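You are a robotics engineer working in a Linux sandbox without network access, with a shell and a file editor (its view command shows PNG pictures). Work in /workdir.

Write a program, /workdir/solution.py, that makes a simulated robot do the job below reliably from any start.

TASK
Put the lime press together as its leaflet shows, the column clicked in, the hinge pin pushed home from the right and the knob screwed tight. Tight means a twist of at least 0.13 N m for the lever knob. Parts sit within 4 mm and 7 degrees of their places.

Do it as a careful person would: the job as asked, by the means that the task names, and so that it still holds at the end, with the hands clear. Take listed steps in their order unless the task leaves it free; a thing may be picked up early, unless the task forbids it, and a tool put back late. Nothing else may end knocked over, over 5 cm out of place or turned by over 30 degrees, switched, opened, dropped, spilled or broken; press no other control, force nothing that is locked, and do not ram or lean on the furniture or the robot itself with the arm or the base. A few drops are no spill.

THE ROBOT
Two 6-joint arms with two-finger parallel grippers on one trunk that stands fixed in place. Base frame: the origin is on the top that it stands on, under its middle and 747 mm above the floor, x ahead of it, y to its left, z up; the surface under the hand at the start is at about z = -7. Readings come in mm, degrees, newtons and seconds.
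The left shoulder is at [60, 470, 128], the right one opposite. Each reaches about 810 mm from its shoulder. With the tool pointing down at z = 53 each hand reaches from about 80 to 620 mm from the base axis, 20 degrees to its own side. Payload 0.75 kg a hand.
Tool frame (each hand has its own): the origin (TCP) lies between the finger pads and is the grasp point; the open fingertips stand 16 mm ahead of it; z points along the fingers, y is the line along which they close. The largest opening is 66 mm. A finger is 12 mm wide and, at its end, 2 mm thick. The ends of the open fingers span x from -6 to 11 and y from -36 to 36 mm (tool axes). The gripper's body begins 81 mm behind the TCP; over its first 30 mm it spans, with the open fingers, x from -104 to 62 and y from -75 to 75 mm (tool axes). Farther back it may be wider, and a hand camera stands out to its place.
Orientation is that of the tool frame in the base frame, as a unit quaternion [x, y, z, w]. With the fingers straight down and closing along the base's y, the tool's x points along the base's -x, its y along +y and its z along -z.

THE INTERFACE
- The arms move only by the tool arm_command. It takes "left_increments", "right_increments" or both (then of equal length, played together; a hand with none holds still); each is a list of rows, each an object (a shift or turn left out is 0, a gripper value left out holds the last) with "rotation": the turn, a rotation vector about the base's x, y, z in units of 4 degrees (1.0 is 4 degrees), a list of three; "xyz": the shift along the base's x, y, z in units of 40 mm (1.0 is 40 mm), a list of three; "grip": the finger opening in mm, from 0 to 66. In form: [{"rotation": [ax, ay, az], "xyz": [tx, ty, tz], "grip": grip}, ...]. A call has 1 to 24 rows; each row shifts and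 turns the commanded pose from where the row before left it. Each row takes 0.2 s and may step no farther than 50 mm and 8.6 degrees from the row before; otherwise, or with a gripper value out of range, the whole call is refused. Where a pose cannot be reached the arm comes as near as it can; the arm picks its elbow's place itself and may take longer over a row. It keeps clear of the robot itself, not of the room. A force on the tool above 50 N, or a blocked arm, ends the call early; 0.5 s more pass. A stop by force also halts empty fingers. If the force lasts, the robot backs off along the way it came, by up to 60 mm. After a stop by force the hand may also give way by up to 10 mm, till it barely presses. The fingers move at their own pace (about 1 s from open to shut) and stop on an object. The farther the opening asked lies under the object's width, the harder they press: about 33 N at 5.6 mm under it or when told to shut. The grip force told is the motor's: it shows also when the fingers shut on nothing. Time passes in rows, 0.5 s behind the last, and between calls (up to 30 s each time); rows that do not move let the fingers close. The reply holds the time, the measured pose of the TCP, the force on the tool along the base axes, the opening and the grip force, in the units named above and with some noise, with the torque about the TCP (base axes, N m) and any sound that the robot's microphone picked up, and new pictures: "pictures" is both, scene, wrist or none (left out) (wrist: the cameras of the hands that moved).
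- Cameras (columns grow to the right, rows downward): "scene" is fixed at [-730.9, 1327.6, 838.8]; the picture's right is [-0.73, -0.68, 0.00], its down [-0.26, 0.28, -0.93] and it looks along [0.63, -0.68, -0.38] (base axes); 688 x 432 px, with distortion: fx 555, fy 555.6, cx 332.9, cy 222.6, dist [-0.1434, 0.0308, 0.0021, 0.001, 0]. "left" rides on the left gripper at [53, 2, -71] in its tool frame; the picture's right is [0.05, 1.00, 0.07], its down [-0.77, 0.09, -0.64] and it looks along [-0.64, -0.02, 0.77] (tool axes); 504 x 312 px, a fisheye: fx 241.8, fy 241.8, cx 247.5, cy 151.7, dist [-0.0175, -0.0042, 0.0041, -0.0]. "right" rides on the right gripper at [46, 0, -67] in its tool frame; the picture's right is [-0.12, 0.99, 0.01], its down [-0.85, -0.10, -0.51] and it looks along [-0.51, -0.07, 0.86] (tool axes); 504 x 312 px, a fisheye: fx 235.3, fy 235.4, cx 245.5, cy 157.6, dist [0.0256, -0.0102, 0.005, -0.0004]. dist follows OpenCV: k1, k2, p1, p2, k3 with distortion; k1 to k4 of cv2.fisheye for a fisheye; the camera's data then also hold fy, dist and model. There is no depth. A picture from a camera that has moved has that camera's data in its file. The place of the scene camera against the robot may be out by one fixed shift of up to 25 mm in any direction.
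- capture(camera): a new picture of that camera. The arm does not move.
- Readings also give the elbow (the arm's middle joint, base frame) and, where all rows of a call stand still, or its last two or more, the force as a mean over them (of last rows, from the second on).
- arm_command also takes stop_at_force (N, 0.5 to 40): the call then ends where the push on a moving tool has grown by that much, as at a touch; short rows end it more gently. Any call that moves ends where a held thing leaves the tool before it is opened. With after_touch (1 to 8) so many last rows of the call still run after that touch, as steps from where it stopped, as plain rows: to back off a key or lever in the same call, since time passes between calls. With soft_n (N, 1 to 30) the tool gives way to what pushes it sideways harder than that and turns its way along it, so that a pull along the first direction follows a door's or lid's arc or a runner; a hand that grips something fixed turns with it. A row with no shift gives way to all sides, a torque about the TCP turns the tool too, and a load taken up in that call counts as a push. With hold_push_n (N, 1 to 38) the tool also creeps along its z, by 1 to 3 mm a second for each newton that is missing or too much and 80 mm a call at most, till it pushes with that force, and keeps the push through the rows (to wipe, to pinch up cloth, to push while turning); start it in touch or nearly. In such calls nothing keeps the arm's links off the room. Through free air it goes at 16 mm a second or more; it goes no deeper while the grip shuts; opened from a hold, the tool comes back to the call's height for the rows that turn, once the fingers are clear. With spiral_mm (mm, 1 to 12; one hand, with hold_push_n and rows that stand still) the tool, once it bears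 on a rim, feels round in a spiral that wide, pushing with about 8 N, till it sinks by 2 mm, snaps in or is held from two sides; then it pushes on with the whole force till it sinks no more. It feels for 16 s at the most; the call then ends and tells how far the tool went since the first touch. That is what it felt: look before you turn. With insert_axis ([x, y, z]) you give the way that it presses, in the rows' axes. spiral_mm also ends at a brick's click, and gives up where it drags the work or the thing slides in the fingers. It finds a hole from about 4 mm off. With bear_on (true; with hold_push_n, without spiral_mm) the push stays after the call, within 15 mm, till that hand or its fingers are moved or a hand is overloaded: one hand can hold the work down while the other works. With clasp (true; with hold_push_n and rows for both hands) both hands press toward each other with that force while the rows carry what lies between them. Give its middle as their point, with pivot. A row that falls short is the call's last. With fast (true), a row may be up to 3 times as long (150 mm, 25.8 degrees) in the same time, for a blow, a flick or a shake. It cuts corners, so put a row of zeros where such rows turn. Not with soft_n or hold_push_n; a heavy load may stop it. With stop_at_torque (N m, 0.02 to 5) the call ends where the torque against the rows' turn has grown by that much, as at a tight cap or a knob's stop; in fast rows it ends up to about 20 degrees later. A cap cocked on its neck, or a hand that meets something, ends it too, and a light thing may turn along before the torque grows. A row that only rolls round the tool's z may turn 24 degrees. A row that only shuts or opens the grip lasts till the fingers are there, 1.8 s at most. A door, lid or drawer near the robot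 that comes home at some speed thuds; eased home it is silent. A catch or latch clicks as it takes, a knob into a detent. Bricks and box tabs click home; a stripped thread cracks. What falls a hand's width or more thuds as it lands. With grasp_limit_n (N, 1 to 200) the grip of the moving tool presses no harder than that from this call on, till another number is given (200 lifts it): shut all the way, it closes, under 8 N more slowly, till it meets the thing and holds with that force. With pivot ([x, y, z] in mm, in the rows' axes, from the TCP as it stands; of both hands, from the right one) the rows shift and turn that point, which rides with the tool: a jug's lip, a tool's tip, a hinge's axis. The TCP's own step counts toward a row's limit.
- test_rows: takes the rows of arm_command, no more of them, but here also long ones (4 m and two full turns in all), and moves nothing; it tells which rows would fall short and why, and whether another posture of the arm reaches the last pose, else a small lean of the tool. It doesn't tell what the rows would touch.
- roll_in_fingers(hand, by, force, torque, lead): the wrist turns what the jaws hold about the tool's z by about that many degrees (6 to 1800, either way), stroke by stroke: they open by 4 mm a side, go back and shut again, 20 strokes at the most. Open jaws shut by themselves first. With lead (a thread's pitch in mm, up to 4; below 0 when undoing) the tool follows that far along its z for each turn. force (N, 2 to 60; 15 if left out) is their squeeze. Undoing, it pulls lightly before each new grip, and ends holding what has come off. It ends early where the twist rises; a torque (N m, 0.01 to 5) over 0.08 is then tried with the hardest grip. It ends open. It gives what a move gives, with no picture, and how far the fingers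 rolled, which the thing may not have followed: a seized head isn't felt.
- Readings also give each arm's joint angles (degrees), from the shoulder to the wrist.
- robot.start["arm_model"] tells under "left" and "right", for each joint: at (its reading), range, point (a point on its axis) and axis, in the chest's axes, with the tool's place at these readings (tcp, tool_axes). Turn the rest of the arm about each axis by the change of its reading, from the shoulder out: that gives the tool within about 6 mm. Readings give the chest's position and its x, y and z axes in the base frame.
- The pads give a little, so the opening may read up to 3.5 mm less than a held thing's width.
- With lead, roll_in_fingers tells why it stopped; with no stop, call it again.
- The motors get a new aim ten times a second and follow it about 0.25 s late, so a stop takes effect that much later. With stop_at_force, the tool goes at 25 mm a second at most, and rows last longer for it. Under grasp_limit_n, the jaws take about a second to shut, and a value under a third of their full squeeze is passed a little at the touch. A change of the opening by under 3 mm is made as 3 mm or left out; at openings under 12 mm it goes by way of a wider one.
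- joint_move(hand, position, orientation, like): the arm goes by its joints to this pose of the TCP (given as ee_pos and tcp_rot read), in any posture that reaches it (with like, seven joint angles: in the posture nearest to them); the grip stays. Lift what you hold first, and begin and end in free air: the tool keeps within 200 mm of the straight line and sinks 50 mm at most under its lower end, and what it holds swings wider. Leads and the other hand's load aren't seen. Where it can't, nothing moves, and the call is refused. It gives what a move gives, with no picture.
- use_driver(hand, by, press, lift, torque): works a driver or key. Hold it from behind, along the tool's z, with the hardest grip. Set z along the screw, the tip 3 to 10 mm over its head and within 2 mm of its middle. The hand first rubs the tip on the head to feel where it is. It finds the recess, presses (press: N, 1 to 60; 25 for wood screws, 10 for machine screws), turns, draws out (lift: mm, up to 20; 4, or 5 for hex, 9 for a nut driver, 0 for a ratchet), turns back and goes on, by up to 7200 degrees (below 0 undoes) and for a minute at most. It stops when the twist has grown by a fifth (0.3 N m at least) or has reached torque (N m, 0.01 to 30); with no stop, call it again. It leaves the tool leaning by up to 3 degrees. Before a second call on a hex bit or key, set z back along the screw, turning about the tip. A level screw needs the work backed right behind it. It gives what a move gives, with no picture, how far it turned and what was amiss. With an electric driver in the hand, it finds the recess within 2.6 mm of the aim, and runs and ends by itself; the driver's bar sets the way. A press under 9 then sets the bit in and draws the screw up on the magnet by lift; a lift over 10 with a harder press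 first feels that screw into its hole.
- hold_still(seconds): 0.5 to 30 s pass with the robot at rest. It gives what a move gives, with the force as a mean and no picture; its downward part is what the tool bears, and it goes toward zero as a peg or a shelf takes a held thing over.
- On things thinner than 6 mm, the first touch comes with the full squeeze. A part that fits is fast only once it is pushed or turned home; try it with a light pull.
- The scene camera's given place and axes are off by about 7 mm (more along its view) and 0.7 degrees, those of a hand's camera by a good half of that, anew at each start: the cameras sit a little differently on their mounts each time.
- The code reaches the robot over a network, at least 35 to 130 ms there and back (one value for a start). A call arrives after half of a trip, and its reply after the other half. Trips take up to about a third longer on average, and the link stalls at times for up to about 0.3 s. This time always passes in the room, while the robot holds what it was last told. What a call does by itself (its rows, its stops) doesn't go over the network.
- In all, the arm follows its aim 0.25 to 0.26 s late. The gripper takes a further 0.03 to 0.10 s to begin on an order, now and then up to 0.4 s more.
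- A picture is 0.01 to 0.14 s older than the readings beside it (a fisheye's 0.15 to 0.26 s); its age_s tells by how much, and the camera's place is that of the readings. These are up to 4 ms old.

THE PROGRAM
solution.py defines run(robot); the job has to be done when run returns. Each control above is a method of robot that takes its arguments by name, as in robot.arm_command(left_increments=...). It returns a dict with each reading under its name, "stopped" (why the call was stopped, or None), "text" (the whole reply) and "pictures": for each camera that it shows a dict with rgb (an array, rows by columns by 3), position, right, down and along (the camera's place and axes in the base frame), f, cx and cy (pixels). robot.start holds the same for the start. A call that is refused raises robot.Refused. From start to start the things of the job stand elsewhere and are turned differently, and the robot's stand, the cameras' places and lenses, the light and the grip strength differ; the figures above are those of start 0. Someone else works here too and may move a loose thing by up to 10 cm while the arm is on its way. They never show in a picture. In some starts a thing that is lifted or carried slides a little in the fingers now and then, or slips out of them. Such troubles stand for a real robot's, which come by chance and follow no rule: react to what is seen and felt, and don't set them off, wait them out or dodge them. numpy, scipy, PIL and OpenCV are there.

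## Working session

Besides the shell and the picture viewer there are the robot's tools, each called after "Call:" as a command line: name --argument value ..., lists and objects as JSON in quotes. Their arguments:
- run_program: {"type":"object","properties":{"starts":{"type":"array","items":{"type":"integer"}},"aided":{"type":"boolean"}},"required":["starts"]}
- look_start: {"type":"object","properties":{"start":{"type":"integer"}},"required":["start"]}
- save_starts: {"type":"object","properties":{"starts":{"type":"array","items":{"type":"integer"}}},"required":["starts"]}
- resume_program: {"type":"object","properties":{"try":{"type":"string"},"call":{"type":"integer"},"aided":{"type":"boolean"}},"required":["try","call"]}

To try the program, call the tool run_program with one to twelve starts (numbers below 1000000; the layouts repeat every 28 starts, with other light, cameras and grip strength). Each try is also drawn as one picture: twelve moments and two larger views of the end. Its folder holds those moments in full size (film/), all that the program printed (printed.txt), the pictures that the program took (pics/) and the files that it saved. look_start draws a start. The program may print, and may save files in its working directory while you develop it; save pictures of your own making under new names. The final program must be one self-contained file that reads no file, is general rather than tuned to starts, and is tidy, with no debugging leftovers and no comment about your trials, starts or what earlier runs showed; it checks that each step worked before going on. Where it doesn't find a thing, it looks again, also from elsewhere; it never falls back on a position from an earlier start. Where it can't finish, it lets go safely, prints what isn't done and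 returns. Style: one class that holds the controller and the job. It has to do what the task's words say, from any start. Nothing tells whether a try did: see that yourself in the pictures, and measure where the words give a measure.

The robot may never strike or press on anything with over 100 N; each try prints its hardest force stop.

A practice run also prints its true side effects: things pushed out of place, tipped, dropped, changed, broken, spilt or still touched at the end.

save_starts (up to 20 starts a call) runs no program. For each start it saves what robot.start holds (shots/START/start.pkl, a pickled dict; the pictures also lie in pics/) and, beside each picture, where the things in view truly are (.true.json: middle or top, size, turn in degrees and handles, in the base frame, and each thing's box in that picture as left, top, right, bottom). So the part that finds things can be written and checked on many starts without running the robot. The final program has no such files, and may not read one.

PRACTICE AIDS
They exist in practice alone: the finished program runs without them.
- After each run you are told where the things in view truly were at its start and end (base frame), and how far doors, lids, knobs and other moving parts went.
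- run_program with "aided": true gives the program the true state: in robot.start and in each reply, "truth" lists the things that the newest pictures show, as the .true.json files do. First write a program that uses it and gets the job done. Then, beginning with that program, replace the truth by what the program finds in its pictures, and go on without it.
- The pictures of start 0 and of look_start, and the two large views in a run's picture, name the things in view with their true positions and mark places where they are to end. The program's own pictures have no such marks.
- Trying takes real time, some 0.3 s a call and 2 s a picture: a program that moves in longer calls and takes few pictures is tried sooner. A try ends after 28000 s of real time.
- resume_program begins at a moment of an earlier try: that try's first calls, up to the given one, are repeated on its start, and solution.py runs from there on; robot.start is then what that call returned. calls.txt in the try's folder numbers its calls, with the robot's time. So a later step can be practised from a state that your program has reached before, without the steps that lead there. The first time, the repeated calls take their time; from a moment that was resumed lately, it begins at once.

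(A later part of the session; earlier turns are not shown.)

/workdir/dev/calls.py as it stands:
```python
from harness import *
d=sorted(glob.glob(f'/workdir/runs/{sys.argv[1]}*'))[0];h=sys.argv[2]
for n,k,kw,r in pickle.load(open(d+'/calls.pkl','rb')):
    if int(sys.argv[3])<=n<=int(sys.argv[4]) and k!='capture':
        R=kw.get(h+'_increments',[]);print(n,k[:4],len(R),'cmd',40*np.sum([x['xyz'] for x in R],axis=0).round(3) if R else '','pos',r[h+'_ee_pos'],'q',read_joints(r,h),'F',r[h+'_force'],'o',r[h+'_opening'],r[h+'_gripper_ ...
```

```bash
cd /workdir/dev; cat moves.py | head -30; N=30 python moves.py 070_start132 pin rack; python calls.py 070_start132 left 788 806; cat ../runs/070_start132/printed.txt | tail -12
```

```text
"""moves.py RUNPREFIX name... : true changes of things"""
from harness import *
for d in sorted(glob.glob(f'/workdir/runs/{sys.argv[1]}*')):
    if not os.path.exists(d+'/calls.pkl'): continue
    last={};out={}
    for n,k,kw,r in pickle.load(open(d+'/calls.pkl','rb')):
        for t in r.get('truth') or []:
            m=NAMES.get(t['name'],t['name'])
            if m in sys.argv[2:]:
                v=np.array([*t['centre'],t.get('yaw',0)])
                if m not in last or np.abs(wrap(v-last[m]))[:3].max()>.9 or (m in('rack','base') and abs(wrap(v-last[m])[3])>.9): out.setdefault(m,[]).append(f'{n}:'+','.join(f'{x:.0f}' for x in v));last[m]=v
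    print(os.path.basename(d),*[f'{m} '+' '.join(o[:int(os.environ.get("N",7))])+' |' for m,o in out.items()])
070_start132 pin 5:356,123,19,85 165:356,124,19,85 802:354,124,46,85 810:114,60,8,-120 817:115,60,8,-120 823:115,60,9,-120 911:115,60,8,-120 980:115,60,9,-120 | rack 8:345,87,20,-95 165:345,88,20,-95 802:343,89,38,-95 810:161,64,18,152 |
788 arm_ 0 cmd  pos [221.1, -45.2, 259.6] q [-86.87  33.14  45.04  41.81  94.3  -72.62] F [-0.2, -3.1, 0.2] o 65.9 0.1 
789 arm_ 23 cmd [ 142.08  180.88 -188.16] pos [362.0, 137.1, 84.2] q [-47.18  22.05  87.4   -1.43  70.91  54.25] F [0.2, -0.2, 2.6] o 65.9 0.1 
790 hold 0 cmd  pos [361.9, 136.9, 84.2] q [-47.18  22.05  87.39  -1.51  70.9   54.32] F [1.3, -1.1, 2.3] o 65.9 0.1 
792 arm_ 3 cmd [0. 0. 0.] pos [362.1, 137.1, 84.2] q [-47.19  22.05  87.39  -1.41  70.9   54.3 ] F [-0.1, -0.4, 2.0] o 25.9 0.0 
793 arm_ 2 cmd [ -3.6    0.2  -11.76] pos [359.6, 138.0, 71.8] q [-47.63  22.62  89.    -0.73  68.99  51.86] F [1.2, 0.6, 2.3] o 25.9 0.0 
794 arm_ 2 cmd [ -1.08  -0.32 -11.88] pos [357.8, 138.0, 59.7] q [-47.84  23.3   90.4   -0.63  66.9   51.87] F [1.7, 0.0, 3.4] o 25.9 0.0 
795 arm_ 2 cmd [ -0.04  -0.64 -11.96] pos [357.9, 137.5, 48.4] q [-47.89  24.59  90.66  -0.63  65.89  52.01] F [1.4, -1.0, 2.7] o 25.9 0.0 
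796 arm_ 2 cmd [ -0.52  -0.2  -11.92] pos [358.0, 137.8, 36.3] q [-47.86  25.62  91.5   -0.62  64.08  52.03] F [1.1, -0.4, 1.6] o 25.9 0.0 
797 arm_ 1 cmd [-0.4  -0.36 -5.88] pos [357.1, 137.5, 30.7] q [-47.9   25.7   92.56  -0.79  62.36  52.39] F [0.4, -0.5, 2.0] o 25.9 0.0 
798 arm_ 1 cmd [ 2.28 -2.04 -0.08] pos [357.9, 136.5, 28.2] q [-47.87  26.01  92.59  -0.9   61.79  52.08] F [-2.2, 2.1, 0.7] o 25.9 0.1 
799 arm_ 3 cmd [0. 0. 0.] pos [357.9, 136.7, 27.0] q [-47.94  26.17  92.57  -0.67  61.78  51.79] F [0.5, 0.4, 1.2] o 19.2 32.9 
800 arm_ 3 cmd [ 0.88 -0.08 49.6 ] pos [356.7, 138.1, 60.0] q [-47.94  23.86  89.45  -0.64  68.45  51.71] F [1.5, -0.9, -5.3] o 19.2 33.1 
801 hold 0 cmd  pos [356.7, 138.2, 60.3] q [-47.93  23.84  89.42  -0.63  68.52  51.71] F [-0.2, -1.0, -5.3] o 19.2 33.1 
803 arm_ 24 cmd [-237.76  -73.76  -10.4 ] pos [124.0, 59.5, 224.0] q [-85.76  11.26  76.78   9.65  92.71 -79.92] F [-0.7, -1.1, -0.2] o 0.0 25.7 stopped in row 17 (left hand): the held thing left the tool; the commanded pose is now the measured one
804 arm_ 3 cmd [-0.08 -0.08 63.6 ] pos [124.2, 58.2, 287.4] q [-85.72  12.88  62.22   9.93 104.5  -78.01] F [-0.5, 6.7, -4.7] o 0.0 26.0 
805 arm_ 16 cmd [161.   352.48  67.76] pos [286.4, 411.0, 359.2] q [-13.92 -34.33  98.43  -0.81  91.     5.42] F [1.7, -1.4, 3.7] o 65.9 0.1 
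806 arm_ 0 cmd  pos [286.4, 411.0, 359.2] q [-13.92 -34.33  98.43  -0.81  91.     5.42] F [1.6, -1.2, 4.4] o 65.9 0.0 
```

```bash
cd /workdir/dev; cat show.py; python show.py 070_start132 791 802 839 845
```

```text
"""show.py RUN call[b..][n][:zoomhalf] ... : overlays of saved measurements (n = no marks); zoom centres on the nose, with c on the middle"""
from harness import *
d=sorted(glob.glob(f'/workdir/runs/{sys.argv[1]}*'))[0];ims=[];zoom=any(':' in a for a in sys.argv[2:])
for a in sys.argv[2:]:
    a,_,z=a.partition(':');n=int(a.rstrip('nbc'));c,V,sp,_,poses=shot(f'{d}/v/m{n:04d}'+'b'*a.count('b')+'.pkl');B=[body_of(press_shape(tuple(c.done),c.scale) if k=='press' else c.shape(k),p) for k,p in zip(sp,poses)];k0=list(sp)[0]
    for v,p in zip(V,poses[len(sp):]): v.pose=p
    for v in V:
        im=overlay(v,B,*((apply(B[0].pose,B[0].shape.middle if 'c' in a else c.scale*np.array(NOSES.get(k0,(0,0,0)))),float(z),330) if z else (None,None,504)),blockers=[b for k,b in c.things.items() if k not in sp and not('press' in sp and k in c.done)]+c.hands(),draw='n' not in a);cv2.putText(im,f'{n} {v.hand}',(4,14),0,.5,(255,255,255));ims.append(im)
cv2.imwrite('/tmp/a.png',mont(ims,min(len(ims),(3 if len(ims) in(5,6) else 4) if zoom else 2 if len(ims) in(2,4) else 3)))
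```

View /tmp/a.png

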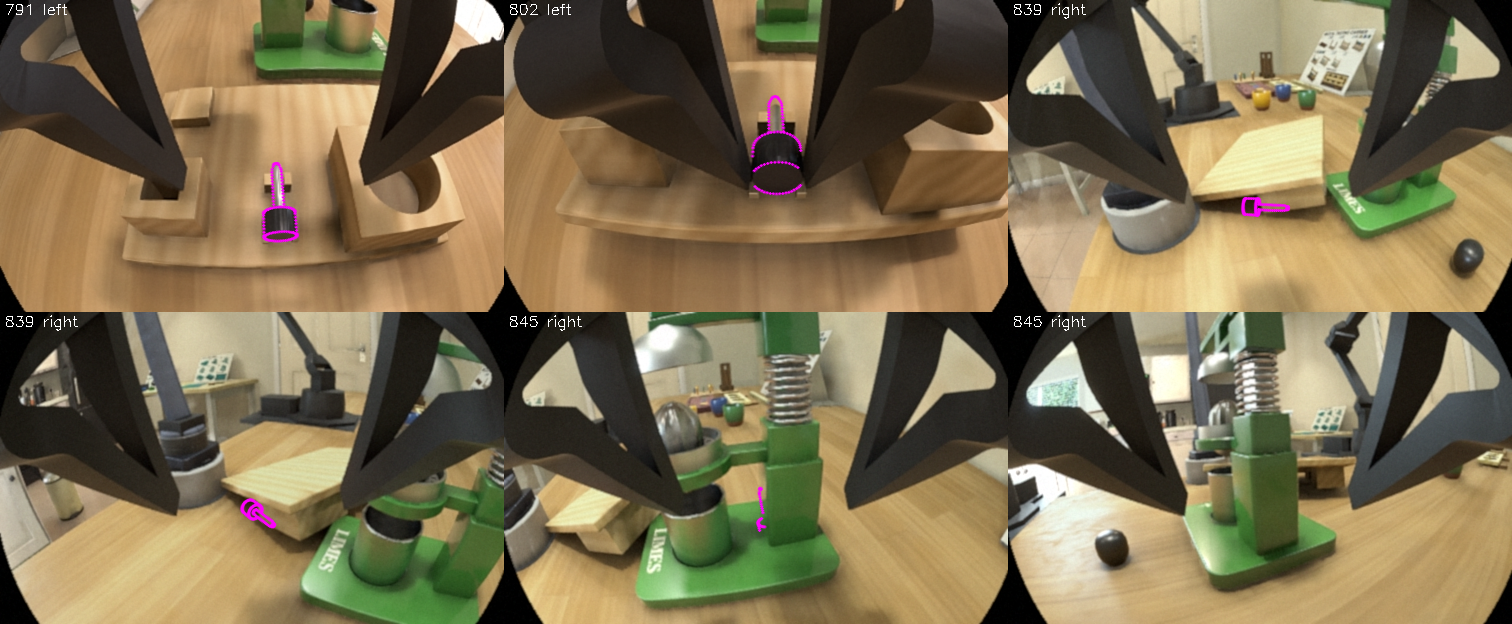

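```bash
cd /workdir; cat src/h_grips.py; grep -n "rack" src/*.py
```

```text
# ---------------------------------------------------------------- ways to hold the parts

PAD, TIP = np.array([2.5, 0, 10]), np.array([2.5, 0, 16])
BACK_OFF = 45.0
# A grip with this demerit serves only to shift a part on the table.
SHIFT_ONLY = 6.0
# The spot between the pads, the width there, the headings and the best tilt of the tool, and the grip's demerit.
# A further angle rolls the tool about the part's length.
PINCHES = {
    "base": [((0, 0, 56), 40.9, (90, 270), 0, 0), ((0, 0, 56), 35, (0, 180), 0, 0)],
    "column": [((0, 0, 90), 14, (0,), 45, 0), ((0, 0, 125), 14, (0,), 35, 1), ((0, 0, 105), 20, (90,), 40, 2),
               *(((x, y, z), width, (way,), 90, SHIFT_ONLY + abs(z - 78) / 10)
                 for x, y, width, way in ((-3, 0, 14, 0), (0, -2, 20, 90)) for z in (45, 78, 110, 145))],
    "cup": [((0, 0, 34), 51, (0,), 20, 0), ((0, 0, 14), 51, (0,), 140, SHIFT_ONLY)],
    "holder": [((0, 0, 18), 29.5, (0, 180), 45, 0), ((0, 0, 21), 35.2, (90, 270), 45, 1.5),
               ((32, 0, 9), 17.8, (0, 180), 20, SHIFT_ONLY),
               *((apply(shift(BOWL_X) @ turn("z", way), (0, 29.4, 9)), 9, (way, way + 180), 20, SHIFT_ONLY)
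                 for way in range(-180, 1, 45))],
    "funnel": [((0, 0, 34), 58.8, (0,), 10, 0), *(((0, y, 37), 1.9, (0,), 5, 1) for y in (-28.45, 28.45)),
               ((0, 0, 29), 58.8, (0,), 180, SHIFT_ONLY), ((0, 0, -2), 9.4, (0,), 180, 2 * SHIFT_ONLY)],
    "cone": [((0, 0, 10), 36.4, (0,), 15, 0), ((0, 0, 1), 53, (0,), 140, SHIFT_ONLY)],
    "spring": [((0, 0, 31), 30.8, (0,), 30, 0)],
    "head": [((45, 0, 26), 18, (0, 180), 20, 0), ((0, 0, 19), 29.5, (0, 180), 25, 5),
             ((BOWL_X, 0, 10), 55.2, (45, 135, 225, 315), 20, SHIFT_ONLY),
             ((0, 0, 12), 35.2, (90, 270), 130, SHIFT_ONLY)],
    "lever": [*(((x, 0, 31), 14.8, (0, 180), 30, ((x - 62) / 22) ** 2) for x in (40, 55, 76, 100, 120)),
              ((75.75, -1.5, 14), 16.5, (90,), 90, SHIFT_ONLY), ((75.75, 1.5, 14), 16.5, (270,), 90, SHIFT_ONLY),
              *(((x, -1.5 * side, 31), 12, (0, 180), 20, SHIFT_ONLY + ((x - 62) / 30) ** 2, 90 * side)
                for x in (38, 55, 100, 125) for side in (-1, 1))],
    "pin": [((-7, 0, 9.3), 17.6, (0,), 0, 0), ((-7, 0, 9.3), 17.6, (180,), 0, 2),
            *(((x, 0, 10), 5.8, (0, 180), 0, SHIFT_ONLY) for x in (10, 22)),
            ((9.15, 0, 10), 45.7, (90, 270), 0, 2 * SHIFT_ONLY)],
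    "knob": [((-2.5, 0, 16.5), 31.2, (0,), 0, 0)],
}


def hand_fits(tool, opening, cloud, margin=1.5):
    """Whether the fingers stay this far from the cloud, and the rest of the hand a little farther."""
    room = gaps(hand_shape(round(opening)).cells, tool[None], cloud, -np.inf)
    return room[:6].min() > margin and room[6:].min() > margin + 5.5


@functools.cache
def grips_for(name, scale):
    """The poses of the tool in a part's frame in which it can hold the part, the best first."""
    cloud, grips = part_shape(name, scale).cloud.T, []
    for spot, width, headings, best, demerit, *roll in PINCHES[name]:
        opening, place = min(scale * width + 9, 66), shift(*scale * np.array(spot)) @ turn("x", sum(roll))
        for way, tilt in itertools.product(headings, range(-180, 180, 10)):
            tool = place @ turn("z", way) @ turn("y", -best - tilt) @ DOWN @ shift(*-PAD)
            if hand_fits(tool, opening, cloud):
                slant = SHIFT_ONLY if tilt and name == "knob" else min((tilt / 18) ** 2, SHIFT_ONLY)
                grips.append(Record(tool=tool, width=scale * width, opening=opening,
                                    cost=demerit + slant + abs(tilt) / 100))
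    return sorted(grips, key=lambda grip: grip.cost)


def strain(q, heavy=False):
    """How awkward a posture is.  The shoulder can't lift a heavy part far out."""
    if q is None or q[4] < 14 or q[2] < 26 or wrist_radius(q) < 100:
        return np.inf
    elbow, forearm, wrist, roll = np.abs(q[2:]).tolist()
    excess = ((60 - elbow) / 20, (36 - elbow) / 5, (35 - wrist) / 15, (wrist - 110) / 10, (forearm - 60) / 35,
              (roll - 140) / 20, (170 - wrist_radius(q)) / 35, heavy * (wrist_radius(q) - 450) / 20)
    return sum(part * part for part in excess if part > 0) + (forearm / 120) ** 2 + (roll / 300) ** 2


def easiest(hand, tools, lift, opening, cloud, floor, limit=np.inf, heavy=False):
    """Which of the tool's poses is easiest to reach, also backed off and lifted: its cost and its index."""
    options = []
    for index, tool in enumerate(tools):
        if tool[2, 2] < -0.3 and strain(joints_for(hand, tool, 5)) < limit:
            stations = (tool, tool @ shift(z=-BACK_OFF), shift(*lift) @ tool, shift(*lift / 2) @ tool)
            postures = [joints_for(hand, station, 5) for station in stations]
            options.append((max(strain(q, heavy) for q in postures), index, postures))
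    best = None
    for cost, index, postures in sorted(options):
        total = cost
        for q in postures:
            if total < limit:
                room = arm_room(hand, q, opening, cloud, floor - 1)
                total = max(total, cost + (max(18 - room, 0) / 6) ** 2 if room > 9 else np.inf)
        if total < limit:
            limit, best = total, index
    return (np.inf, None) if best is None else (limit, best)


def meeting_poses(left, right):
    """Poses of a part, high between the arms, in which the two tools that hold it point toward each other."""
    sides = np.array([right[:3, 2] - left[:3, 2], right[:3, 2] + left[:3, 2] + 0.01 * left[:3, 0]])
    facing = pose_of((0, 0, 0), Rotation.align_vectors([(0, 1, 0), -UP], unit(sides))[0].as_matrix())
    return [shift(x, 0, z) @ turn("y", lean) @ turn("x", slope) @ facing
            for x, z, lean, slope in itertools.product((180, 300, 420), (150, 250, 350), (-40, 0, 40), (-20, 0, 20))]
src/c_parts.py:64:        "rack": [block(-104.6, 104.6, -74.7, 74.7, 0, RACK_TOP, tone=(PLAIN, PLAIN, WOOD)),
src/c_parts.py:125:    """The fingers, the rail, the camera, the bracket, the wrist and the two links, each in its link's frame."""
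src/n_seeing.py:32:        across_blocks = [("rack", 25), ("rack", 40)] if name == "column" else []
src/n_seeing.py:33:        for other, height in (("rack", RACK_TOP), ("base", PLATE_TOP), *across_blocks):
src/n_seeing.py:72:            if name == "funnel" and not tipped and "rack" in self.things:
src/n_seeing.py:73:                seat = apply(self.things["rack"].pose, self.scale * FUNNEL_IN_RACK)
src/n_seeing.py:104:        """Finds the leaflet, the rack with the column, and all coloured things that are no part of the job."""
src/n_seeing.py:106:        for name, tone, yaws in (("leaflet", BRIGHT, np.arange(-30, 31, 3)), ("rack", WOOD, np.arange(0, 360, 6))):
src/n_seeing.py:109:        if "rack" in self.things:
src/n_seeing.py:110:            seat = self.things["rack"].pose @ shift(*self.scale * COLUMN_IN_RACK)
src/q_job.py:51:            missing = [name for name in ("base", "rack", *SEATS) if name not in self.things]
src/q_job.py:115:        """Whether a part lies at the rack's edge, where the least jolt may set it rolling."""
src/q_job.py:118:        return under(self.things["rack"], place, 8)[0] and not under(self.things["rack"], place, -8)[0]
```

```bash
cd /workdir; sed -n 1,122p src/c_parts.py
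```

```text
# ---------------------------------------------------------------- the parts of the press

# Each part's frame has z = 0 where the part stands.  The press's x points to its front, its y to the pin's head.
BOWL_X, TOWER_TOP, COLUMN_LENGTH, HOLE_Z, STUD_X, PIN_RADIUS, CHEEK_Y = 75.0, 85.7, 166.0, 156.0, 146.0, 8.8, 11.4
PLATE_TOP, RACK_TOP, HINGE_Z, PIN_HEAD = 14.3, 10.0, 24.0, 13.7
COLUMN_IN_RACK, FUNNEL_IN_RACK = np.array([-70.6, -40.6, RACK_TOP]), np.array([61.6, -37.4, 14.0])
SEATS = {"column": shift(z=55.7), "cup": shift(BOWL_X, 0, 11.7), "holder": shift(z=TOWER_TOP),
         "funnel": shift(BOWL_X, 0, 69.5), "cone": shift(BOWL_X, 0, 97.5), "spring": shift(z=111.7),
         "head": shift(z=155.7), "lever": shift(z=187.7),
         "pin": shift(0, CHEEK_Y, 211.7 - PIN_RADIUS) @ turn("z", -90), "knob": shift(STUD_X, 0, 224.7)}
# What guides each part into its seat, and how far from the seat the two begin to overlap.
GUIDES = {"column": ("base", 30), "cup": ("base", 3), "holder": ("column", 136), "funnel": ("holder", 26),
          "cone": ("funnel", 10), "spring": ("column", 110), "head": ("column", 66), "lever": ("column", 22.4),
          "pin": ("lever", 32), "knob": ("lever", 12)}
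# How deep in its guide a part may still catch on a ledge, and whether it fits closely along and across the press.
LEDGES = {"column": (1, 1, 1), "holder": (14, 1, 1), "spring": (14, 1, 1), "head": (14, 1, 1), "lever": (1, 0, 1),
          "cone": (1, 0, 0), "knob": (0, 0, 0)}
# How far from its seat the fingers leave a part at the latest.
SHORT = {"column": 4.0, "holder": 4.0, "spring": 5.0, "pin": 12.0}
# The point of a part that goes in first, where that is not its origin.
NOSES = {"lever": (0, 0, 11.6), "pin": (32, 0, PIN_RADIUS)}
TONES = {"base": GREEN, "holder": GREEN, "head": GREEN, "lever": GREEN, "pin": BLACK, "knob": BLACK}
ROUND, HINGED = ("cup", "funnel", "cone", "spring", "knob"), ("lever", "pin", "knob")


@functools.cache
def solids():
    green, upright = {"bevel": 1.2, "tone": GREEN}, turn("x", 90)
    lying = shift(z=PIN_RADIUS) @ turn("y", 90)
    roof = np.array([(-13, 33), (14, 33), (14, 37), (0, 41.5), (-13, 37)])
    return {
        "base": [pierced(outline(-29.6, 129.7, -54.8, 54.8, 2, [14] * 4), PLATE_TOP, (BOWL_X, 0, 27.4), 11.7,
                         hole_trust=0.3, **green),
                 sleeve((20.45, 17.5), (10.25, 7.4), PLATE_TOP, TOWER_TOP)],
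        "column": [moved(upright, pierced(outline(-10, 10, 0, COLUMN_LENGTH, -7, (9.9, 9.9, 0, 0)), 7,
                                          (0, HOLE_Z, 3.25)))],
        "cup": [lathe([(0, 0), (25.5, 0), (25.5, 49.5), (23.7, 49.5), (23.7, 1.5), (0, 1.5)],
                      tone=(PLAIN, PLAIN, BRIGHT, DARK, PLAIN), trust=(0, 0.7, 1, 1.5, 0, 0))],
        "holder": [sleeve((17.6, 14.75), (10.4, 7.55), 0, 26), block(16.6, 44, -8.9, 8.9, 0, 10, **green),
                   moved(shift(BOWL_X), lathe([(33.9, 0), (33.9, 9.8), (24.85, 9.8), (24.85, 0), (33.9, 0)],
                                              **green))],
        "funnel": [lathe([(2.6, 0), (4.7, 0), (4.7, 5.5), (24, 19.5), (24, 26), (29.4, 26), (29.4, 37.8),
                          (27.5, 37.8), (27.5, 28), (22, 28), (22, 20.4), (2.6, 7), (2.6, 0)],
                         tone=[PLAIN] * 6 + [BRIGHT, DARK, BRIGHT, DARK, BRIGHT, DARK])],
        "cone": [lathe([(0, 0), (26.5, 0), (26.5, 1.2), (18.6, 1.2), (18.6, 10), (17.5, 17), (15.5, 23), (11.8, 28),
                        (6, 32), (0, 34.6)], tone=[PLAIN, PLAIN, BRIGHT] + [PLAIN] * 6,
                       trust=(1, 1, 1, 0, *[0.7] * 6))],
        "spring": [lathe([(15.4, 0), (15.4, 44), (13.3, 44), (13.3, 0), (15.4, 0)], bevel=1, pitch=(5.5, 5.5, 0, 0, 0),
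                         tone=(BRIGHT, BRIGHT, PLAIN, PLAIN), trust=(1, 1, 0.3, 0, 1))],
        "head": [sleeve((17.6, 14.75), (10.4, 7.55), 0, 32), block(16.6, 84, -9, 9, 24.3, 32, **green),
                 moved(shift(BOWL_X), lathe([(0, 0), (27.7, 0), (27.5, 5), (26.5, 10), (24.5, 15), (21, 19), (15, 22),
                                             (9, 24.5), (0, 25)], trust=0.6))],
        "lever": [block(67.5, 84, -7.1, 7.1, 0, 25, **green), block(14, 158, -7.4, 7.4, 25, 37, **green),
                  *(moved(upright, pierced(outline(-12.2, 24, 11.6, 37, y, [4] * 4), y + 3.8, (0, 24, 3.3),
                                           tone=GREEN)) for y in (-CHEEK_Y, CHEEK_Y - 3.8)),
                  moved(upright, capped([np.c_[roof, np.full(5, y)] for y in (-7.6, 7.6)], tone=GREEN)),
                  moved(shift(STUD_X), lathe([(0, 37), (3.5, 37), (3.5, 48.6), (0, 48.6)], 16))],
        "pin": [moved(lying, lathe([(0, -13.7), (PIN_RADIUS, -13.7), (PIN_RADIUS, 0), (0, 0)], 24, tone=BLACK)),
                moved(lying, lathe([(0, 0), (2.9, 0), (2.9, 28), (1.6, 32), (0, 32)], 16))],
        "knob": [lathe([(0, 0), (9.4, 0), (12.3, 4), (14.9, 9), (15.6, 14), (15.6, 19), (13.9, 24), (11, 26.8),
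                        (6, 29), (0, 29.5)], tone=BLACK)],
        "rack": [block(-104.6, 104.6, -74.7, 74.7, 0, RACK_TOP, tone=(PLAIN, PLAIN, WOOD)),
                 pierced(outline(27.8, 95.4, -71.3, -3.4, RACK_TOP), 40, (61.6, -37.4, 25.4)),
                 block(-91.6, -50.1, -58.6, -22.7, RACK_TOP, 39.5), block(-97, -56, 27.3, 62.6, RACK_TOP, 20),
                 block(-19, -1, -30, -22, RACK_TOP, 19)],
        "leaflet": [moved(turn("y", -54), block(0, 330, -212, 212, -2, 0, tone=BRIGHT))],
    }


# ---------------------------------------------------------------- the robot's own shape

# Pieces are given by two rectangles (x0, x1, y0, y1, z); a finger's y counts from its pad.
FINGER = (((-22.7, 20, 5.6, 27.6, -42), (-2.3, 7.5, 0, 1.8, 16)),
          ((-27, 29, 6, 34, -62), (-23, 27, 5.6, 30, -42)), ((-18, 20, 4, 34, -78), (-20, 22, 4, 34, -62)))


def piece(lower, upper):
    return np.array([outline(*lower), outline(*upper)])


def finger_pieces(opening):
    pieces = [piece(*ends) + (0, opening / 2, 0) for ends in FINGER]
    return [side for corners in pieces for side in (corners, corners[:, ::-1] * (1, -1, 1))]


def fingertips(opening):
    """The edges of the fingers that stand out against the room for the hand's own camera."""
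    root = [(19.1, 27.6, -42), (-22.7, 27.6, -42), (-22.7, 5.65, -42), (23, 5.65, -42)]
    tip = [(7.7, 1.8, 16), (-2.3, 1.8, 16), (-2.3, 0.05, 16), (7.3, 0.05, 16)]
    corners = np.array([0.8 * np.array(root) + 0.2 * np.array(tip), tip]) + (0, opening / 2, 0)
    return shape_of([capped(list(side), tone=BLACK, trust=(0, 0, 1, 1))
                     for side in (corners, corners[:, ::-1] * (1, -1, 1))])


def clear_of_fingers(lens, mount, opening, size):
    """The mask of the pixels that show the room."""
    spots = np.dstack(np.meshgrid(np.arange(size[1]), np.arange(size[0])))
    clear = (norm(spots - lens.centre) < 0.505 * size[1]).astype(np.uint8)
    clear[[0, -1]] = clear[:, [0, -1]] = 0
    for lower, upper in finger_pieces(opening):
        rings = pixels(lens, apply(inverse(mount), np.linspace(lower, upper, 6)))
        for pair in zip(rings, rings[1:]):
            cv2.fillConvexPoly(clear, cv2.convexHull(np.concatenate(pair).round().astype(np.int32)), 0)
    return cv2.erode(clear, cv2.getStructuringElement(cv2.MORPH_ELLIPSE, (7, 7)))


def box(x0, x1, y0, y1, z0, z1):
    return piece((x0, x1, y0, y1, z0), (x0, x1, y0, y1, z1))


def cells_of(pieces):
    """Convex pieces with their bounding planes."""
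    corners = np.array(pieces, float)
    lower, upper = corners[:, 0], corners[:, 1]
    sides = unit(np.cross(np.roll(upper, -1, axis=1) - lower, upper - np.roll(lower, -1, axis=1)))
    normals = np.concatenate([sides, np.broadcast_to([UP, -UP], (len(corners), 2, 3))], axis=1)
    corners = corners.reshape(-1, 8, 3)
    return Record(corners=corners, planes=np.dstack([normals, -(normals @ corners.transpose(0, 2, 1)).max(axis=2)]))
```

```bash
cd /workdir; cat src/m_control.py src/n_seeing.py; cat dev/harness.py
```

```text
# ---------------------------------------------------------------- the controller and the job

OPEN = 66.0
# The share of a shape's edges that has to be borne out from afar, from close by, after a mishap, and to end a search.
SURE, CLEAR, BEYOND_DOUBT, PLAINLY = 0.35, 0.4, 0.5, 0.6
LIFT = 40.0
TIGHT = 0.13
ATTEMPTS = 6
# The cost of putting a part down once more; it is high for those that tip easily.
DETOUR = {**dict.fromkeys(SEATS, 4.0), "column": 30.0, "funnel": 12.0, "lever": 10.0, "pin": 6.0}
# By how much a fit may shift and turn a thing.
IN_HAND, AT_REST, IN_SEAT = (1.5, 0.25, 1.5, 0.2, 3, 0.2), (3, 3, 1, 1, 1, 3), (1, 1, 1.5, 1, 1, 1)
ON_TABLE, IN_PLAY, LOOSE = (3, 3, 1, 0.1, 0.1, 1.5), (1.5, 1.5, 1, 0.4, 0.4, 0.5), (3, 3, 3, 3, 3, 3)
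ON_STUD = (3, 3, 1.5, 0.1, 0.1, 0.1)
PECKS = ((0, 0), (0, 0), (0.8, 0), (-0.8, 0), (0, 0), (0, 1), (0, -1), (1.4, 0), (-1.4, 0))
JOINT_PLAY = np.array([0.12, 0.75, 0.3, 0.15, 0.25, 0.15])
# In N m for a degree.
JOINT_STIFFNESS = np.array([0.8, 5, 4.2, 0.9, 0.75, 0.18])
JOINT_SAG = np.array([0, 0.5, 0, 0, 0.4, 0])
PARKED = {"left": np.array([-15.0, -35, 100, 0, 90, 0]), "right": np.array([10.0, -35, 100, 0, 90, 0])}
SURVEY = {
    "left": [(-10, 15, 55, 0, 115, 65), (-70, 15, 75, 45, 75, 105), (-70, -5, 95, 40, 65, 110),
             (-80, -15, 95, 25, 110, 25), (-70, 0, 85, -15, 90, -95), (-25, 5, 75, -30, 100, -75),
             (-15, -25, 110, -50, 85, -115)],
    "right": [(60, 5, 70, 5, 115, 25), (35, 15, 75, 50, 55, 100), (5, -25, 110, 35, 105, 75),
              (70, -45, 115, 15, 100, 90), (45, -35, 115, -10, 115, 20), (0, -20, 95, -10, 110, -105),
              (40, -15, 105, -20, 60, -120), (70, 5, 70, -25, 85, -120)]}


class PressBuilder:
    """Drives the robot through the job.  A step that can't go on raises RuntimeError."""

    def __init__(self, robot):
        self.robot, self.reply, self.stopped, self.clicked = robot, robot.start, None, False
        self.aim = {hand: read_joints(self.reply, hand) for hand in HANDS}
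        self.slack = {hand: np.zeros(6) for hand in HANDS}
        self.lead = {hand: np.zeros(6) for hand in HANDS}
        self.mount = {hand: inverse(read_tool(self.reply, hand)) @ camera_pose(self.reply["pictures"][hand])
                      for hand in HANDS}
        self.errors = np.zeros(24)
        self.table, self.scale = 190.0, 1.0
        self.things, self.clutter, self.done = {}, np.zeros((0, 3)), ["base"]
        self.failed_grips, self.knob_on_stud = [], False

    # ------------------------------------------------------------ readings

    def joints(self, hand):
        return read_joints(self.reply, hand) + self.errors[ERROR_SLOT[hand]][:6]

    def tool(self, hand):
        return forward(hand, self.joints(hand))

    def opening(self, hand):
        return self.reply[hand + "_opening"]

    def load(self, hand):
        return next((body for body in self.things.values() if body.hand == hand), None)

    def obstacles(self, hand=None, without=()):
        """Points on everything in the way; with a hand, its load is left out and the other arm is included."""
        clouds = [apply(body.pose, body.shape.cloud) for name, body in self.things.items()
                  if name not in without and (hand is None or body.hand != hand)]
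        if hand:
            clouds.append(arm_cloud(OTHER[hand], self.joints(OTHER[hand])))
        return np.ascontiguousarray(np.concatenate([fixture_cloud(), self.clutter, *clouds]).T)

    # ------------------------------------------------------------ moving

    def take_reply(self, reply):
        self.reply, sound = reply, str(reply.get("heard"))
        self.stopped = reply["stopped"] or next((why for key, why in reply.items() if "out of reach" in key), None)
        self.clicked = "snap" in sound or "click" in sound or (self.clicked and "pop" not in sound)
        for name, body in self.things.items():
            if body.hand:
                body.pose = self.tool(body.hand) @ body.grip
                if "left the tool" in str(reply["stopped"]) or self.opening(body.hand) < 0.85 * body.pinch.width - 4:
                    self.aim[body.hand], body.hand = read_joints(reply, body.hand), None
                    raise RuntimeError(f"the {name} has slipped out of the fingers")

    def command(self, hand, aims, grip=None, **options):
        """Aims the arm at these postures, one in each row.  Returns why it stopped early, or None."""
        for first in range(0, len(aims), 24):
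            rows = self.rows(hand, aims[first:first + 24])
            if grip is not None and not first:
                rows[0]["grip"] = float(np.clip(grip, 0, OPEN))
            self.take_reply(self.robot.arm_command(**{hand + "_increments": rows}, **options))
            if self.stopped:
                self.aim[hand], self.lead[hand] = read_joints(self.reply, hand), -JOINT_SAG
                return self.stopped
        return None

    def rows(self, hand, aims):
        """Takes the aim through these postures, and returns the rows that do so."""
        rows = []
        for aim in aims:
            step = step_between(forward(hand, self.aim[hand]), forward(hand, aim))
            rows.append({"xyz": (step[:3] / 40).tolist(), "rotation": (step[3:] / 4).tolist()})
            self.slack[hand] = np.clip(self.slack[hand] + aim - self.aim[hand], -JOINT_PLAY, JOINT_PLAY)
            self.aim[hand] = aim
        return rows

    def travel(self, hand, goal, grip=None):
        """Takes the arm to a posture on a path that keeps clear of everything."""
        if goal is None:
            raise RuntimeError(f"the {hand} arm can't reach its place")
        if joint_distance(self.joints(hand), goal) < 15 and grip is None:
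            return
        cloud, load = self.obstacles(hand), self.load(hand)
        opening = max(self.opening(hand), grip or 0)

        def room(q):
            own = arm_room(hand, q, opening, cloud, self.table)
            return min(own, part_room(load.shape, forward(hand, q) @ load.grip, cloud, self.table)) if load else own

        start = self.joints(hand)
        route = find_route(hand, start, goal, room, 26) or find_route(hand, start, goal, room, 14)
        if not route:
            raise RuntimeError(f"the {hand} arm has no free path")
        aims = [q - self.errors[ERROR_SLOT[hand]][:6] - JOINT_SAG for q in route]
        aims[0] = self.aim[hand] = np.clip(self.aim[hand], aims[0] - JOINT_PLAY - 0.6, aims[0] + JOINT_PLAY + 0.6)
        if self.command(hand, paced(hand, aims, 36 if load else 47) + aims[-1:], grip):
            raise RuntimeError(f"the {hand} arm was stopped: {self.stopped}")
        self.note_lead(hand)

    def park(self, hand):
        self.travel(hand, PARKED[hand])

    def nudge(self, hand, tool, pace=10.0, press=0.0):
        """Shifts the aim by as much as the tool lies off this pose, and by the press, taking up the joints' play."""
        posture = joints_for(hand, tool)
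        if posture is None:
            raise RuntimeError(f"the {hand} arm can't reach its place")
        change = posture - self.joints(hand) + press
        take_up = (np.sign(change) * JOINT_PLAY - self.slack[hand]) * np.minimum(np.abs(change) / 0.15, 0.8)
        start = self.aim[hand] + take_up
        return self.command(hand, paced(hand, [start, start + change], pace))

    def pressing(self, hand, force, point):
        """The change of aim that makes the soft arm press with this force at the point."""
        wrench = np.r_[np.degrees(force), np.cross(point - self.tool(hand)[:3, 3], force)] / 1000
        return wrench @ jacobian(hand, self.joints(hand)) / JOINT_STIFFNESS

    def glide(self, hand, goal):
        """Moves the tool straight to near the goal."""
        here = self.tool(hand)
        step = step_between(here, goal)
        for share in np.linspace(0, 1, int(2 + norm(step[:3]) / 50))[1:]:
            if self.nudge(hand, stepped(here, share * step), 14):
                raise RuntimeError(f"the {hand} arm was stopped: {self.stopped}")

    def advance(self, hand, goal, way, point=None, step=3.0, patience=6.0, steer=1.0):
        """Feeds the tool along the way to the goal, and steers the point that it carries onto its line.

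        Gives up when the aim has run ahead by the patience, in mm.  Returns how far short of the goal it ended.
        """
        offset = np.eye(4) if point is None else shift(*apply(inverse(self.tool(hand)), point))
        lag = 0.0
        while True:
            here = self.tool(hand) @ offset
            miss = step_between(here, goal @ offset)
            left = miss[:3] @ way
            if left < 1 or lag > patience or (lag and -way @ self.reply[hand + "_force"] > 15):
                return left
            ahead, aside = min(step, 0.7 * left + 0.4), miss[:3] - left * way
            wish = np.r_[ahead * way + steer * aside * np.clip(norm(aside), 0.5, 0.9),
                         miss[3:] * np.clip(norm(miss[3:]), 0.6, 0.9)]
            if self.nudge(hand, stepped(here, wish) @ inverse(offset)):
                return left
            went = ((self.tool(hand) @ offset)[:3, 3] - here[:3, 3]) @ way
            lag = max(lag + ahead - 1.6 * max(went, 0), 0.0)

    def feel_round(self, hand, way):
        """Lets the tool seek a hole in a spiral."""
        if not self.command(hand, [self.aim[hand]] * 2, hold_push_n=3, spiral_mm=3, insert_axis=way.tolist()):
            self.aim[hand] = read_joints(self.reply, hand) + self.lead[hand]
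        self.relax(hand)

    def relax(self, hand):
        """Takes the aim back to where the arm is, so that it no longer presses on anything."""
        self.command(hand, paced(hand, [self.aim[hand], read_joints(self.reply, hand) + self.lead[hand]], 12))
        self.slack[hand] = np.zeros(6)

    def note_lead(self, hand):
        """Notes how far the aim leads the arm while that touches nothing."""
        self.lead[hand] = self.aim[hand] - self.slack[hand] - read_joints(self.reply, hand)

    def wait(self, seconds):
        self.take_reply(self.robot.hold_still(seconds=seconds))

    def set_grip(self, hand, opening, **options):
        self.command(hand, [self.aim[hand]] * 3, opening, **options)

    # ------------------------------------------------------------ finding things

    def look(self, hand):
        """A view from the hand's camera, taken with the arm at rest."""
        self.wait(0.5)
        picture = self.robot.capture(camera=hand)["pictures"][hand]
        return prepare(Record(hand=hand, joints=read_joints(self.reply, hand), opening=self.opening(hand),
                              mount=self.mount[hand], lens=lens_of(picture), rgb=picture["rgb"]), self.errors)

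    def survey(self, swing=0.0):
        """Views of the whole table; with a swing of the arms they are taken from other places."""
        views = []
        for hand in HANDS:
            self.travel(hand, PARKED[hand], OPEN)
        for hand in HANDS:
            for posture in [*(np.array(SURVEY[hand]) + swing * np.eye(6)[0]), PARKED[hand]]:
                if arm_room(hand, posture, OPEN, self.obstacles(hand), self.table) > 20:
                    self.travel(hand, posture)
                    views.append(self.look(hand))
        return views

    def shape(self, name):
        return part_shape(name, 1.0 if name == "leaflet" else self.scale)

    def on_table(self, pose):
        return shift(*pose[:2, 3], self.table) @ turn("z", heading(pose[:2, 0]))

    def free_places(self, name, area, step):
        """Places in the area that no other thing takes up, with the levels that a part would lie on there."""
        places = lattice(*area, step).ravel()
        spots = [at_height(places, self.table)]
        across_blocks = [("rack", 25), ("rack", 40)] if name == "column" else []
        for other, height in (("rack", RACK_TOP), ("base", PLATE_TOP), *across_blocks):
            if other in self.things and other != name:
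                spots.append(at_height(places[under(self.things[other], places, 4)], self.table + self.scale * height))
        spots = np.concatenate(spots)
        taken = KDTree(fixture_cloud() if name == "pin" else np.r_[self.clutter, fixture_cloud()])
        spots = spots[taken.query(spots + 12 * UP, distance_upper_bound=16)[0] > 15]
        for other, body in self.things.items():
            for corners in body.shape.cells.corners if other != name else ():
                local = apply(inverse(body.pose), spots + 6 * UP)
                spots = spots[((local < corners.min(axis=0)) | (local > corners.max(axis=0))).any(axis=1)]
        return flat(spots), spots[:, 2]

    def rated(self, name, views, found):
        """Bodies fitted to the poses that a search found, the likeliest first."""
        others, bodies = [body for other, body in self.things.items() if other != name], []
        for score, pose in found:
            tipped = pose[2, 2] < 0.98
            lean = 7 if tipped or name in ("pin", "lever", "funnel") else 1
            body = body_of(self.shape(name), pose, np.array([5, 5, 1.5 + lean / 2, lean, lean, 6 + 6 * tipped]))
            fit(views, [body], others, (4, 2, 1) if tipped else (2, 1) if name in SEATS else (6, 3, 1.5))
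            if name == "knob":
                body.pose = turned_by_hole(views, body)
            body.merit = body.support + min(score, 0.7)
            bodies.append(body)
        return sorted(bodies, key=lambda body: -body.merit)

    def sightings(self, name, views, area=WORK_AREA, tipped=False):
        """Where in the area a part may stand upright, or lie in any other way."""
        shape, rests, found = self.shape(name), resting_poses(name, self.scale), []
        bare = blanked(views, [body for other, body in self.things.items() if other == "leaflet"])
        for rest in rests[1:] if tipped else rests[:1]:
            step = 8 if name == "base" else 5 if tipped and name not in TONES else 4
            places, levels = self.free_places(name, area, step)
            if name in TONES:
                core = at_height(places, levels + apply(rest, shape.core)[2])
                likely = tone_share(views, core, TONES[name]) > (0.55 if TONES[name] == GREEN else 0.4)
                places, levels = places[likely], levels[likely]
            if name == "column" and not tipped:
                levels[:] = self.table + self.scale * RACK_TOP
            if name == "funnel" and not tipped and "rack" in self.things:
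                seat = apply(self.things["rack"].pose, self.scale * FUNNEL_IN_RACK)
                places, levels = np.r_[places, flat(seat)], np.r_[levels, seat[2]]
            upright = abs(rest[2, 2]) > 0.98
            yaws = ([0] if upright and name in ROUND else [0, 45, 90, 135] if upright and name == "column"
                    else np.arange(0, 360, 4 if shape.radius > 60 else 10 if name == "pin" else 20))
            if len(places):
                found += search(bare, shape, rest, TONES.get(name, BRIGHT), places, levels, yaws, step)
        return self.rated(name, views, sorted(found, key=lambda item: -item[0])[:10])

    def keep(self, name, bodies):
        if bodies and bodies[0].support > CLEAR:
            self.things[name] = bodies[0]

    def calibrate_on(self, views):
        """Finds the arms' errors, the table's height and the size of the press, and with them its green parts."""
        fingers = [finger_sight([view for view in views if view.hand == hand]) for hand in HANDS]
        errors = calibrate(np.zeros(24), [], [], fingers, blurs=(12, 8, 4, 2, 1))[0]
        links = link_views([prepare(view, errors) for view in views])
        self.errors = calibrate(errors, views, links, fingers, blurs=(20, 8, 3, 1.2, 0.7))[0]
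        self.table, self.scale, self.things = -4.0, 1.0, {}
        for names, blurs in ((("base",), (5, 2.5, 1.2)), (("holder", "head"), (2, 1, 0.7))):
            for name in names:
                for body in self.sightings(name, views)[:1]:
                    if name == "base" or (body.support > SURE and abs(body.pose[2, 3] - self.table) < 5):
                        self.things[name], body.pose = body, self.on_table(body.pose)
            self.errors, rise, growth = calibrate(self.errors, views, links, fingers, [*self.things.values()], blurs)
            self.table, self.scale = self.table + rise, self.scale * growth
            for name, body in self.things.items():
                body.shape = self.shape(name)

    def find_surroundings(self, views):
        """Finds the leaflet, the rack with the column, and all coloured things that are no part of the job."""
        places = lattice(*WORK_AREA, 14).ravel()
        for name, tone, yaws in (("leaflet", BRIGHT, np.arange(-30, 31, 3)), ("rack", WOOD, np.arange(0, 360, 6))):
            found = search(views, self.shape(name), np.eye(4), tone, places, np.full(len(places), self.table), yaws, 14)
            self.keep(name, self.rated(name, views, found))
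        if "rack" in self.things:
            seat = self.things["rack"].pose @ shift(*self.scale * COLUMN_IN_RACK)
            self.keep("column", self.rated("column", views, [(0.5, seat), (0.5, seat @ turn("z", 90))]))
        self.keep("lever", self.sightings("lever", views))
        places = lattice(WORK_AREA[0], WORK_AREA[1] + 200j, 6)
        vivid = tone_share(blanked(views, self.things.values()), at_height(places.ravel(), self.table + 30), VIVID)
        vivid = ndimage.binary_fill_holes(vivid.reshape(places.shape) > 0.6)
        for body in self.things.values():
            vivid &= ~under(body, places, 15)
        # Small patches are only colours mirrored in steel.
        patches = ndimage.label(ndimage.binary_opening(vivid))[0]
        places = places[ndimage.binary_dilation((patches > 0) & (np.bincount(patches.ravel())[patches] > 55))]
        self.clutter = np.concatenate([at_height(places, self.table + z) for z in (15, 35, 57)])

    def find_small_parts(self, views, names):
        """Gives these parts the places that suit them best together; one that stands nowhere may lie tipped."""

        def worth(choice):
            cores = [apply(body.pose, body.shape.core) for body in choice if body]
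            apart = all(norm(a - b) > 20 for a, b in itertools.combinations(cores, 2))
            return apart * sum(body.merit for body in choice if body)

        for tipped in (False, True):
            missing = [name for name in names if name not in self.things]
            options = [[body for body in self.sightings(name, views, tipped=tipped) if body.support > SURE] + [None]
                       for name in missing]
            best = max(itertools.product(*options), key=worth)
            self.things.update({name: body for name, body in zip(missing, best) if body})

"""Development wrapper: counts calls, logs them, saves states and fits."""
import lib,traceback
from lib import *
BUDGET=[2000]
class Spy:
    def __init__(s,r,n=0): s.r=r;s.start=r.start;s.Refused=r.Refused;s.n=n;s.log=[];s.truth={}
    def __getattr__(s,k):
        def f(**kw):
            if len(s.log)>=BUDGET[0] or os.path.exists('/workdir/dev/STOP'): raise KeyError('budget')
            rep=getattr(s.r,k)(**kw);s.n+=1;s.log.append((s.n,k,kw,{a:b for a,b in rep.items() if a not in('pictures','text') and (a!='truth' or k=='capture')}))
            for t in rep.get('truth') or []: s.truth[NAMES.get(t['name'],t['name'])]=t
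            if rep.get('stopped'): say(s.n,'STOPPED',rep['stopped'])
            if rep.get('heard'): say(s.n,'HEARD',rep['heard'])
            return rep
        return f
_out=None
def say(*a):
    global _out
    if _out is None: _out=open('log.txt','a')
    print(*[np.round(x,2) if isinstance(x,(float,np.ndarray)) else x for x in a],file=_out,flush=True)
def raw(v): return Record(**{**{k:x for k,x in vars(v).items() if k not in('image','clear')},'rgb':os.getcwd()+f'/v/{v.n}.png'})
class Dev(PressBuilder):
    def __init__(s,robot,state=None):
        if robot: os.makedirs('v',exist_ok=True);lib.print=lambda *a:(say(s.robot.n,'!!',*a))
        if state is None: super().__init__(Spy(robot))
        else: s.restore(pickle.load(open(state,'rb')) if isinstance(state,str) else state);s.robot=Spy(robot,s.n) if robot else None;s.reply=robot.start if robot else s.last
    def state(s):
        d={k:x for k,x in vars(s).items() if k not in('robot','reply','things','shots','fitted','quiet')}
        d['things']={n:Record(**{**vars(b),'shape':None}) for n,b in s.things.items()};d['n']=s.robot.n;d['truth']=s.robot.truth;d['last']={a:b for a,b in s.reply.items() if a not in('pictures','truth')};return pickle.loads(pickle.dumps(d))
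    def restore(s,d):
        s.failed_grips=[];s.knob_on_stud=False;s.stopped=None;s.posts=[];s.clicked="column" in d["done"];vars(s).update(d)
        for n,b in s.things.items(): b.shape=s.shape(n)
    def save(s,tag): pickle.dump(s.state(),open(f'state_{tag}.pkl','wb'));say('==',tag,'call',s.robot.n,'t',s.reply['time'],'cpu',round(time.process_time()))
    def look(s,h):
        v=super().look(h);v.n=s.robot.n;cv2.imwrite(f'v/{v.n}.png',v.rgb[...,::-1]);pickle.dump(raw(v),open(f'v/{v.n}.pkl','wb'));return v
    def measure(s,views,spreads,*a,**k):
        keep=lib.fit;got=[];lib.fit=lambda *x:got.extend(keep(*x))
        try: B=super().measure(views,spreads,*a,**k)
        finally: lib.fit=keep
        if s.robot:
            s.shots.append((views,spreads,a,B,got))
            if not s.quiet: s.note(s.state(),*s.shots.pop())
        return B
    shots=[];quiet=False
    def note(s,st,views,spreads,a,B,got,tag=''):
        f=f'v/m{s.robot.n:04d}'
        while os.path.exists(f+'.pkl'): f+='b'
        pickle.dump((st,[raw(v) for v in views],spreads,a,[b.pose for b in B]+[v.pose for v in got]),open(f+'.pkl','wb'))
        ch=lambda n,b:to_six(inverse(b.about)@b.pose@inverse(st['things']['base' if n=='press' else n].pose)@b.about).round(1)
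        say(s.robot.n,'m'+tag,*[f'{n} s{b.support:.2f}/{b.seen:.0f} {ch(n,b)}' for n,b in zip(spreads,B)])
    def confirm(s,views,name,*a,**k):
        if not s.robot: return super().confirm(views,name,*a,**k)
        st=s.state();s.quiet=True;s.shots=[]
        try: r=super().confirm(views,name,*a,**k)
        finally: s.quiet=False
        P=s.things['base' if name=='press' else name].pose
        s.note(st,*max(s.shots,key=lambda x:x[3][0].support+np.allclose(x[3][0].pose,P)),str(len(s.shots))+('' if r else 'NO'));s.shots=[];return r
    def advance(s,hand,goal,*a,**k):
        n=s.robot.n;r=super().advance(hand,goal,*a,**k);e=step_between(s.tool(hand),goal);say(s.robot.n,f'adv {r:.1f} n{s.robot.n-n}',e[:3].round(1),f'r{norm(e[3:]):.1f} F',np.round(s.reply[hand+'_force']).astype(int));return r
    def set_grip(s,hand,*a,**k):
        r=super().set_grip(hand,*a,**k);a[0]<1 and say(s.robot.n,'grip',s.opening(hand),s.reply[hand+'_gripper_force']);return r
    def explore(s):
        super().explore();say('scale',s.scale,'table',s.table,*[f'{n[:3]}{b.support*100:.0f}' for n,b in s.things.items()]);s.save('survey')
    def site_for_press(s):
        r=super().site_for_press();say('site',r.path[-1][:2,3],heading(r.path[-1][:2,0]),r.blocking,len(r.path),r.cost);return r
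    def grasp(s,n,w,*a):
        say(s.robot.n,'# grasp',n,w.hand,f'c{w.cost:.1f}',to_six(w.grip.tool).round());s.save(f'{s.robot.n}');super().grasp(n,w,*a)
    def fit_part(s,n): s.save(f'{n}_{s.robot.n}');super().fit_part(n);say(s.robot.n,'## fitted',n,s.robot.n)
    def line_up(s,n): s.save(f'{n}_taken_{s.robot.n}');super().line_up(n);s.save(f'{n}_lined_{s.robot.n}')
    def take_stock(s,n): s.save(f'stock_{s.robot.n}');super().take_stock(n)
    def drive_pin(s):
        h=s.things['pin'].hand;o=OTHER[h];k=len(s.robot.log);way=s.way_in('pin');f=s.reply;B=s.things['base'].pose
        say(s.robot.n,'drive',np.array(s.off_seat('pin')),'lever',(step_between(B@s.in_press('pin'),s.seat('pin'))[:3]@B[:3,:3]).round(1))
        try: super().drive_pin()
        finally:
            R=[r for n,_,kw,r in s.robot.log[k:]];w=lambda r,a:(np.array(r[a+'_ee_pos'])-f[a+'_ee_pos'])@way
            say(s.robot.n,'drove',*[f"{w(r,h)-w(r,o):.0f}/{-way@r[h+'_force']:.0f},{way@r[o+'_force']:.0f}" for r in R[:-10][::-max(3,len(R)//12)][::-1]],f'b{w(R[-2],o):.0f}')
    def stroke(s,*a): r=super().stroke(*a);say(s.robot.n,'stroke',np.array(r));return r
def guarded(c,f):
    try: f()
    except Exception: say('!! CRASH','\n'.join(l[:160] for l in traceback.format_exc(-4).split('\n')[1:] if l.strip(' ^~')))
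    c.save('end');pickle.dump(c.robot.log,open('calls.pkl','wb'))
def view(v,e):
    if isinstance(v,str): v=pickle.load(open(v,'rb'))
    if isinstance(v.rgb,str): v.rgb=cv2.imread(v.rgb)[...,::-1].copy()
    return prepare(v,e)
def shot(path):
    st,V,spreads,a,poses=pickle.load(open(path,'rb'));c=Dev(None,st);return c,[view(v,c.errors) for v in V],spreads,a,poses
def survey_views(run):
    d=f'/workdir/runs/{run}';c=Dev(None,d+'/state_survey.pkl');N=sorted(int(os.path.basename(f)[:-4]) for f in glob.glob(d+'/v/[0-9]*.pkl'))
    return c,[view(f'{d}/v/{n}.pkl',c.errors) for n in N if n<=c.n][-17:]
def begin(robot):
    """the saved state among those named in dev/arg that suits the moment resumed"""
    best=None
    for pat in open('/workdir/dev/arg').read().split():
        for f in glob.glob('/workdir/runs/'+pat):
            x=pickle.load(open(f,'rb'));st=x if isinstance(x,dict) else x[0]
            e=sum(norm(np.subtract(st['last'][h+'_ee_pos'],robot.start[h+'_ee_pos'])) for h in HANDS)+abs(st['last']['time']-robot.start['time'])/50-len(f)/1e4
            if best is None or e<best[0]: best=e,f,x,st
    e,f,x,st=best;BUDGET[0]=min(BUDGET[0],400);c=Dev(robot,st);c.robot.truth=st['truth'];say('from',f[14:],e)
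    if not isinstance(x,dict):
        for k,p in zip(x[2],x[4]): c.adopt(k,p)
    return c
```

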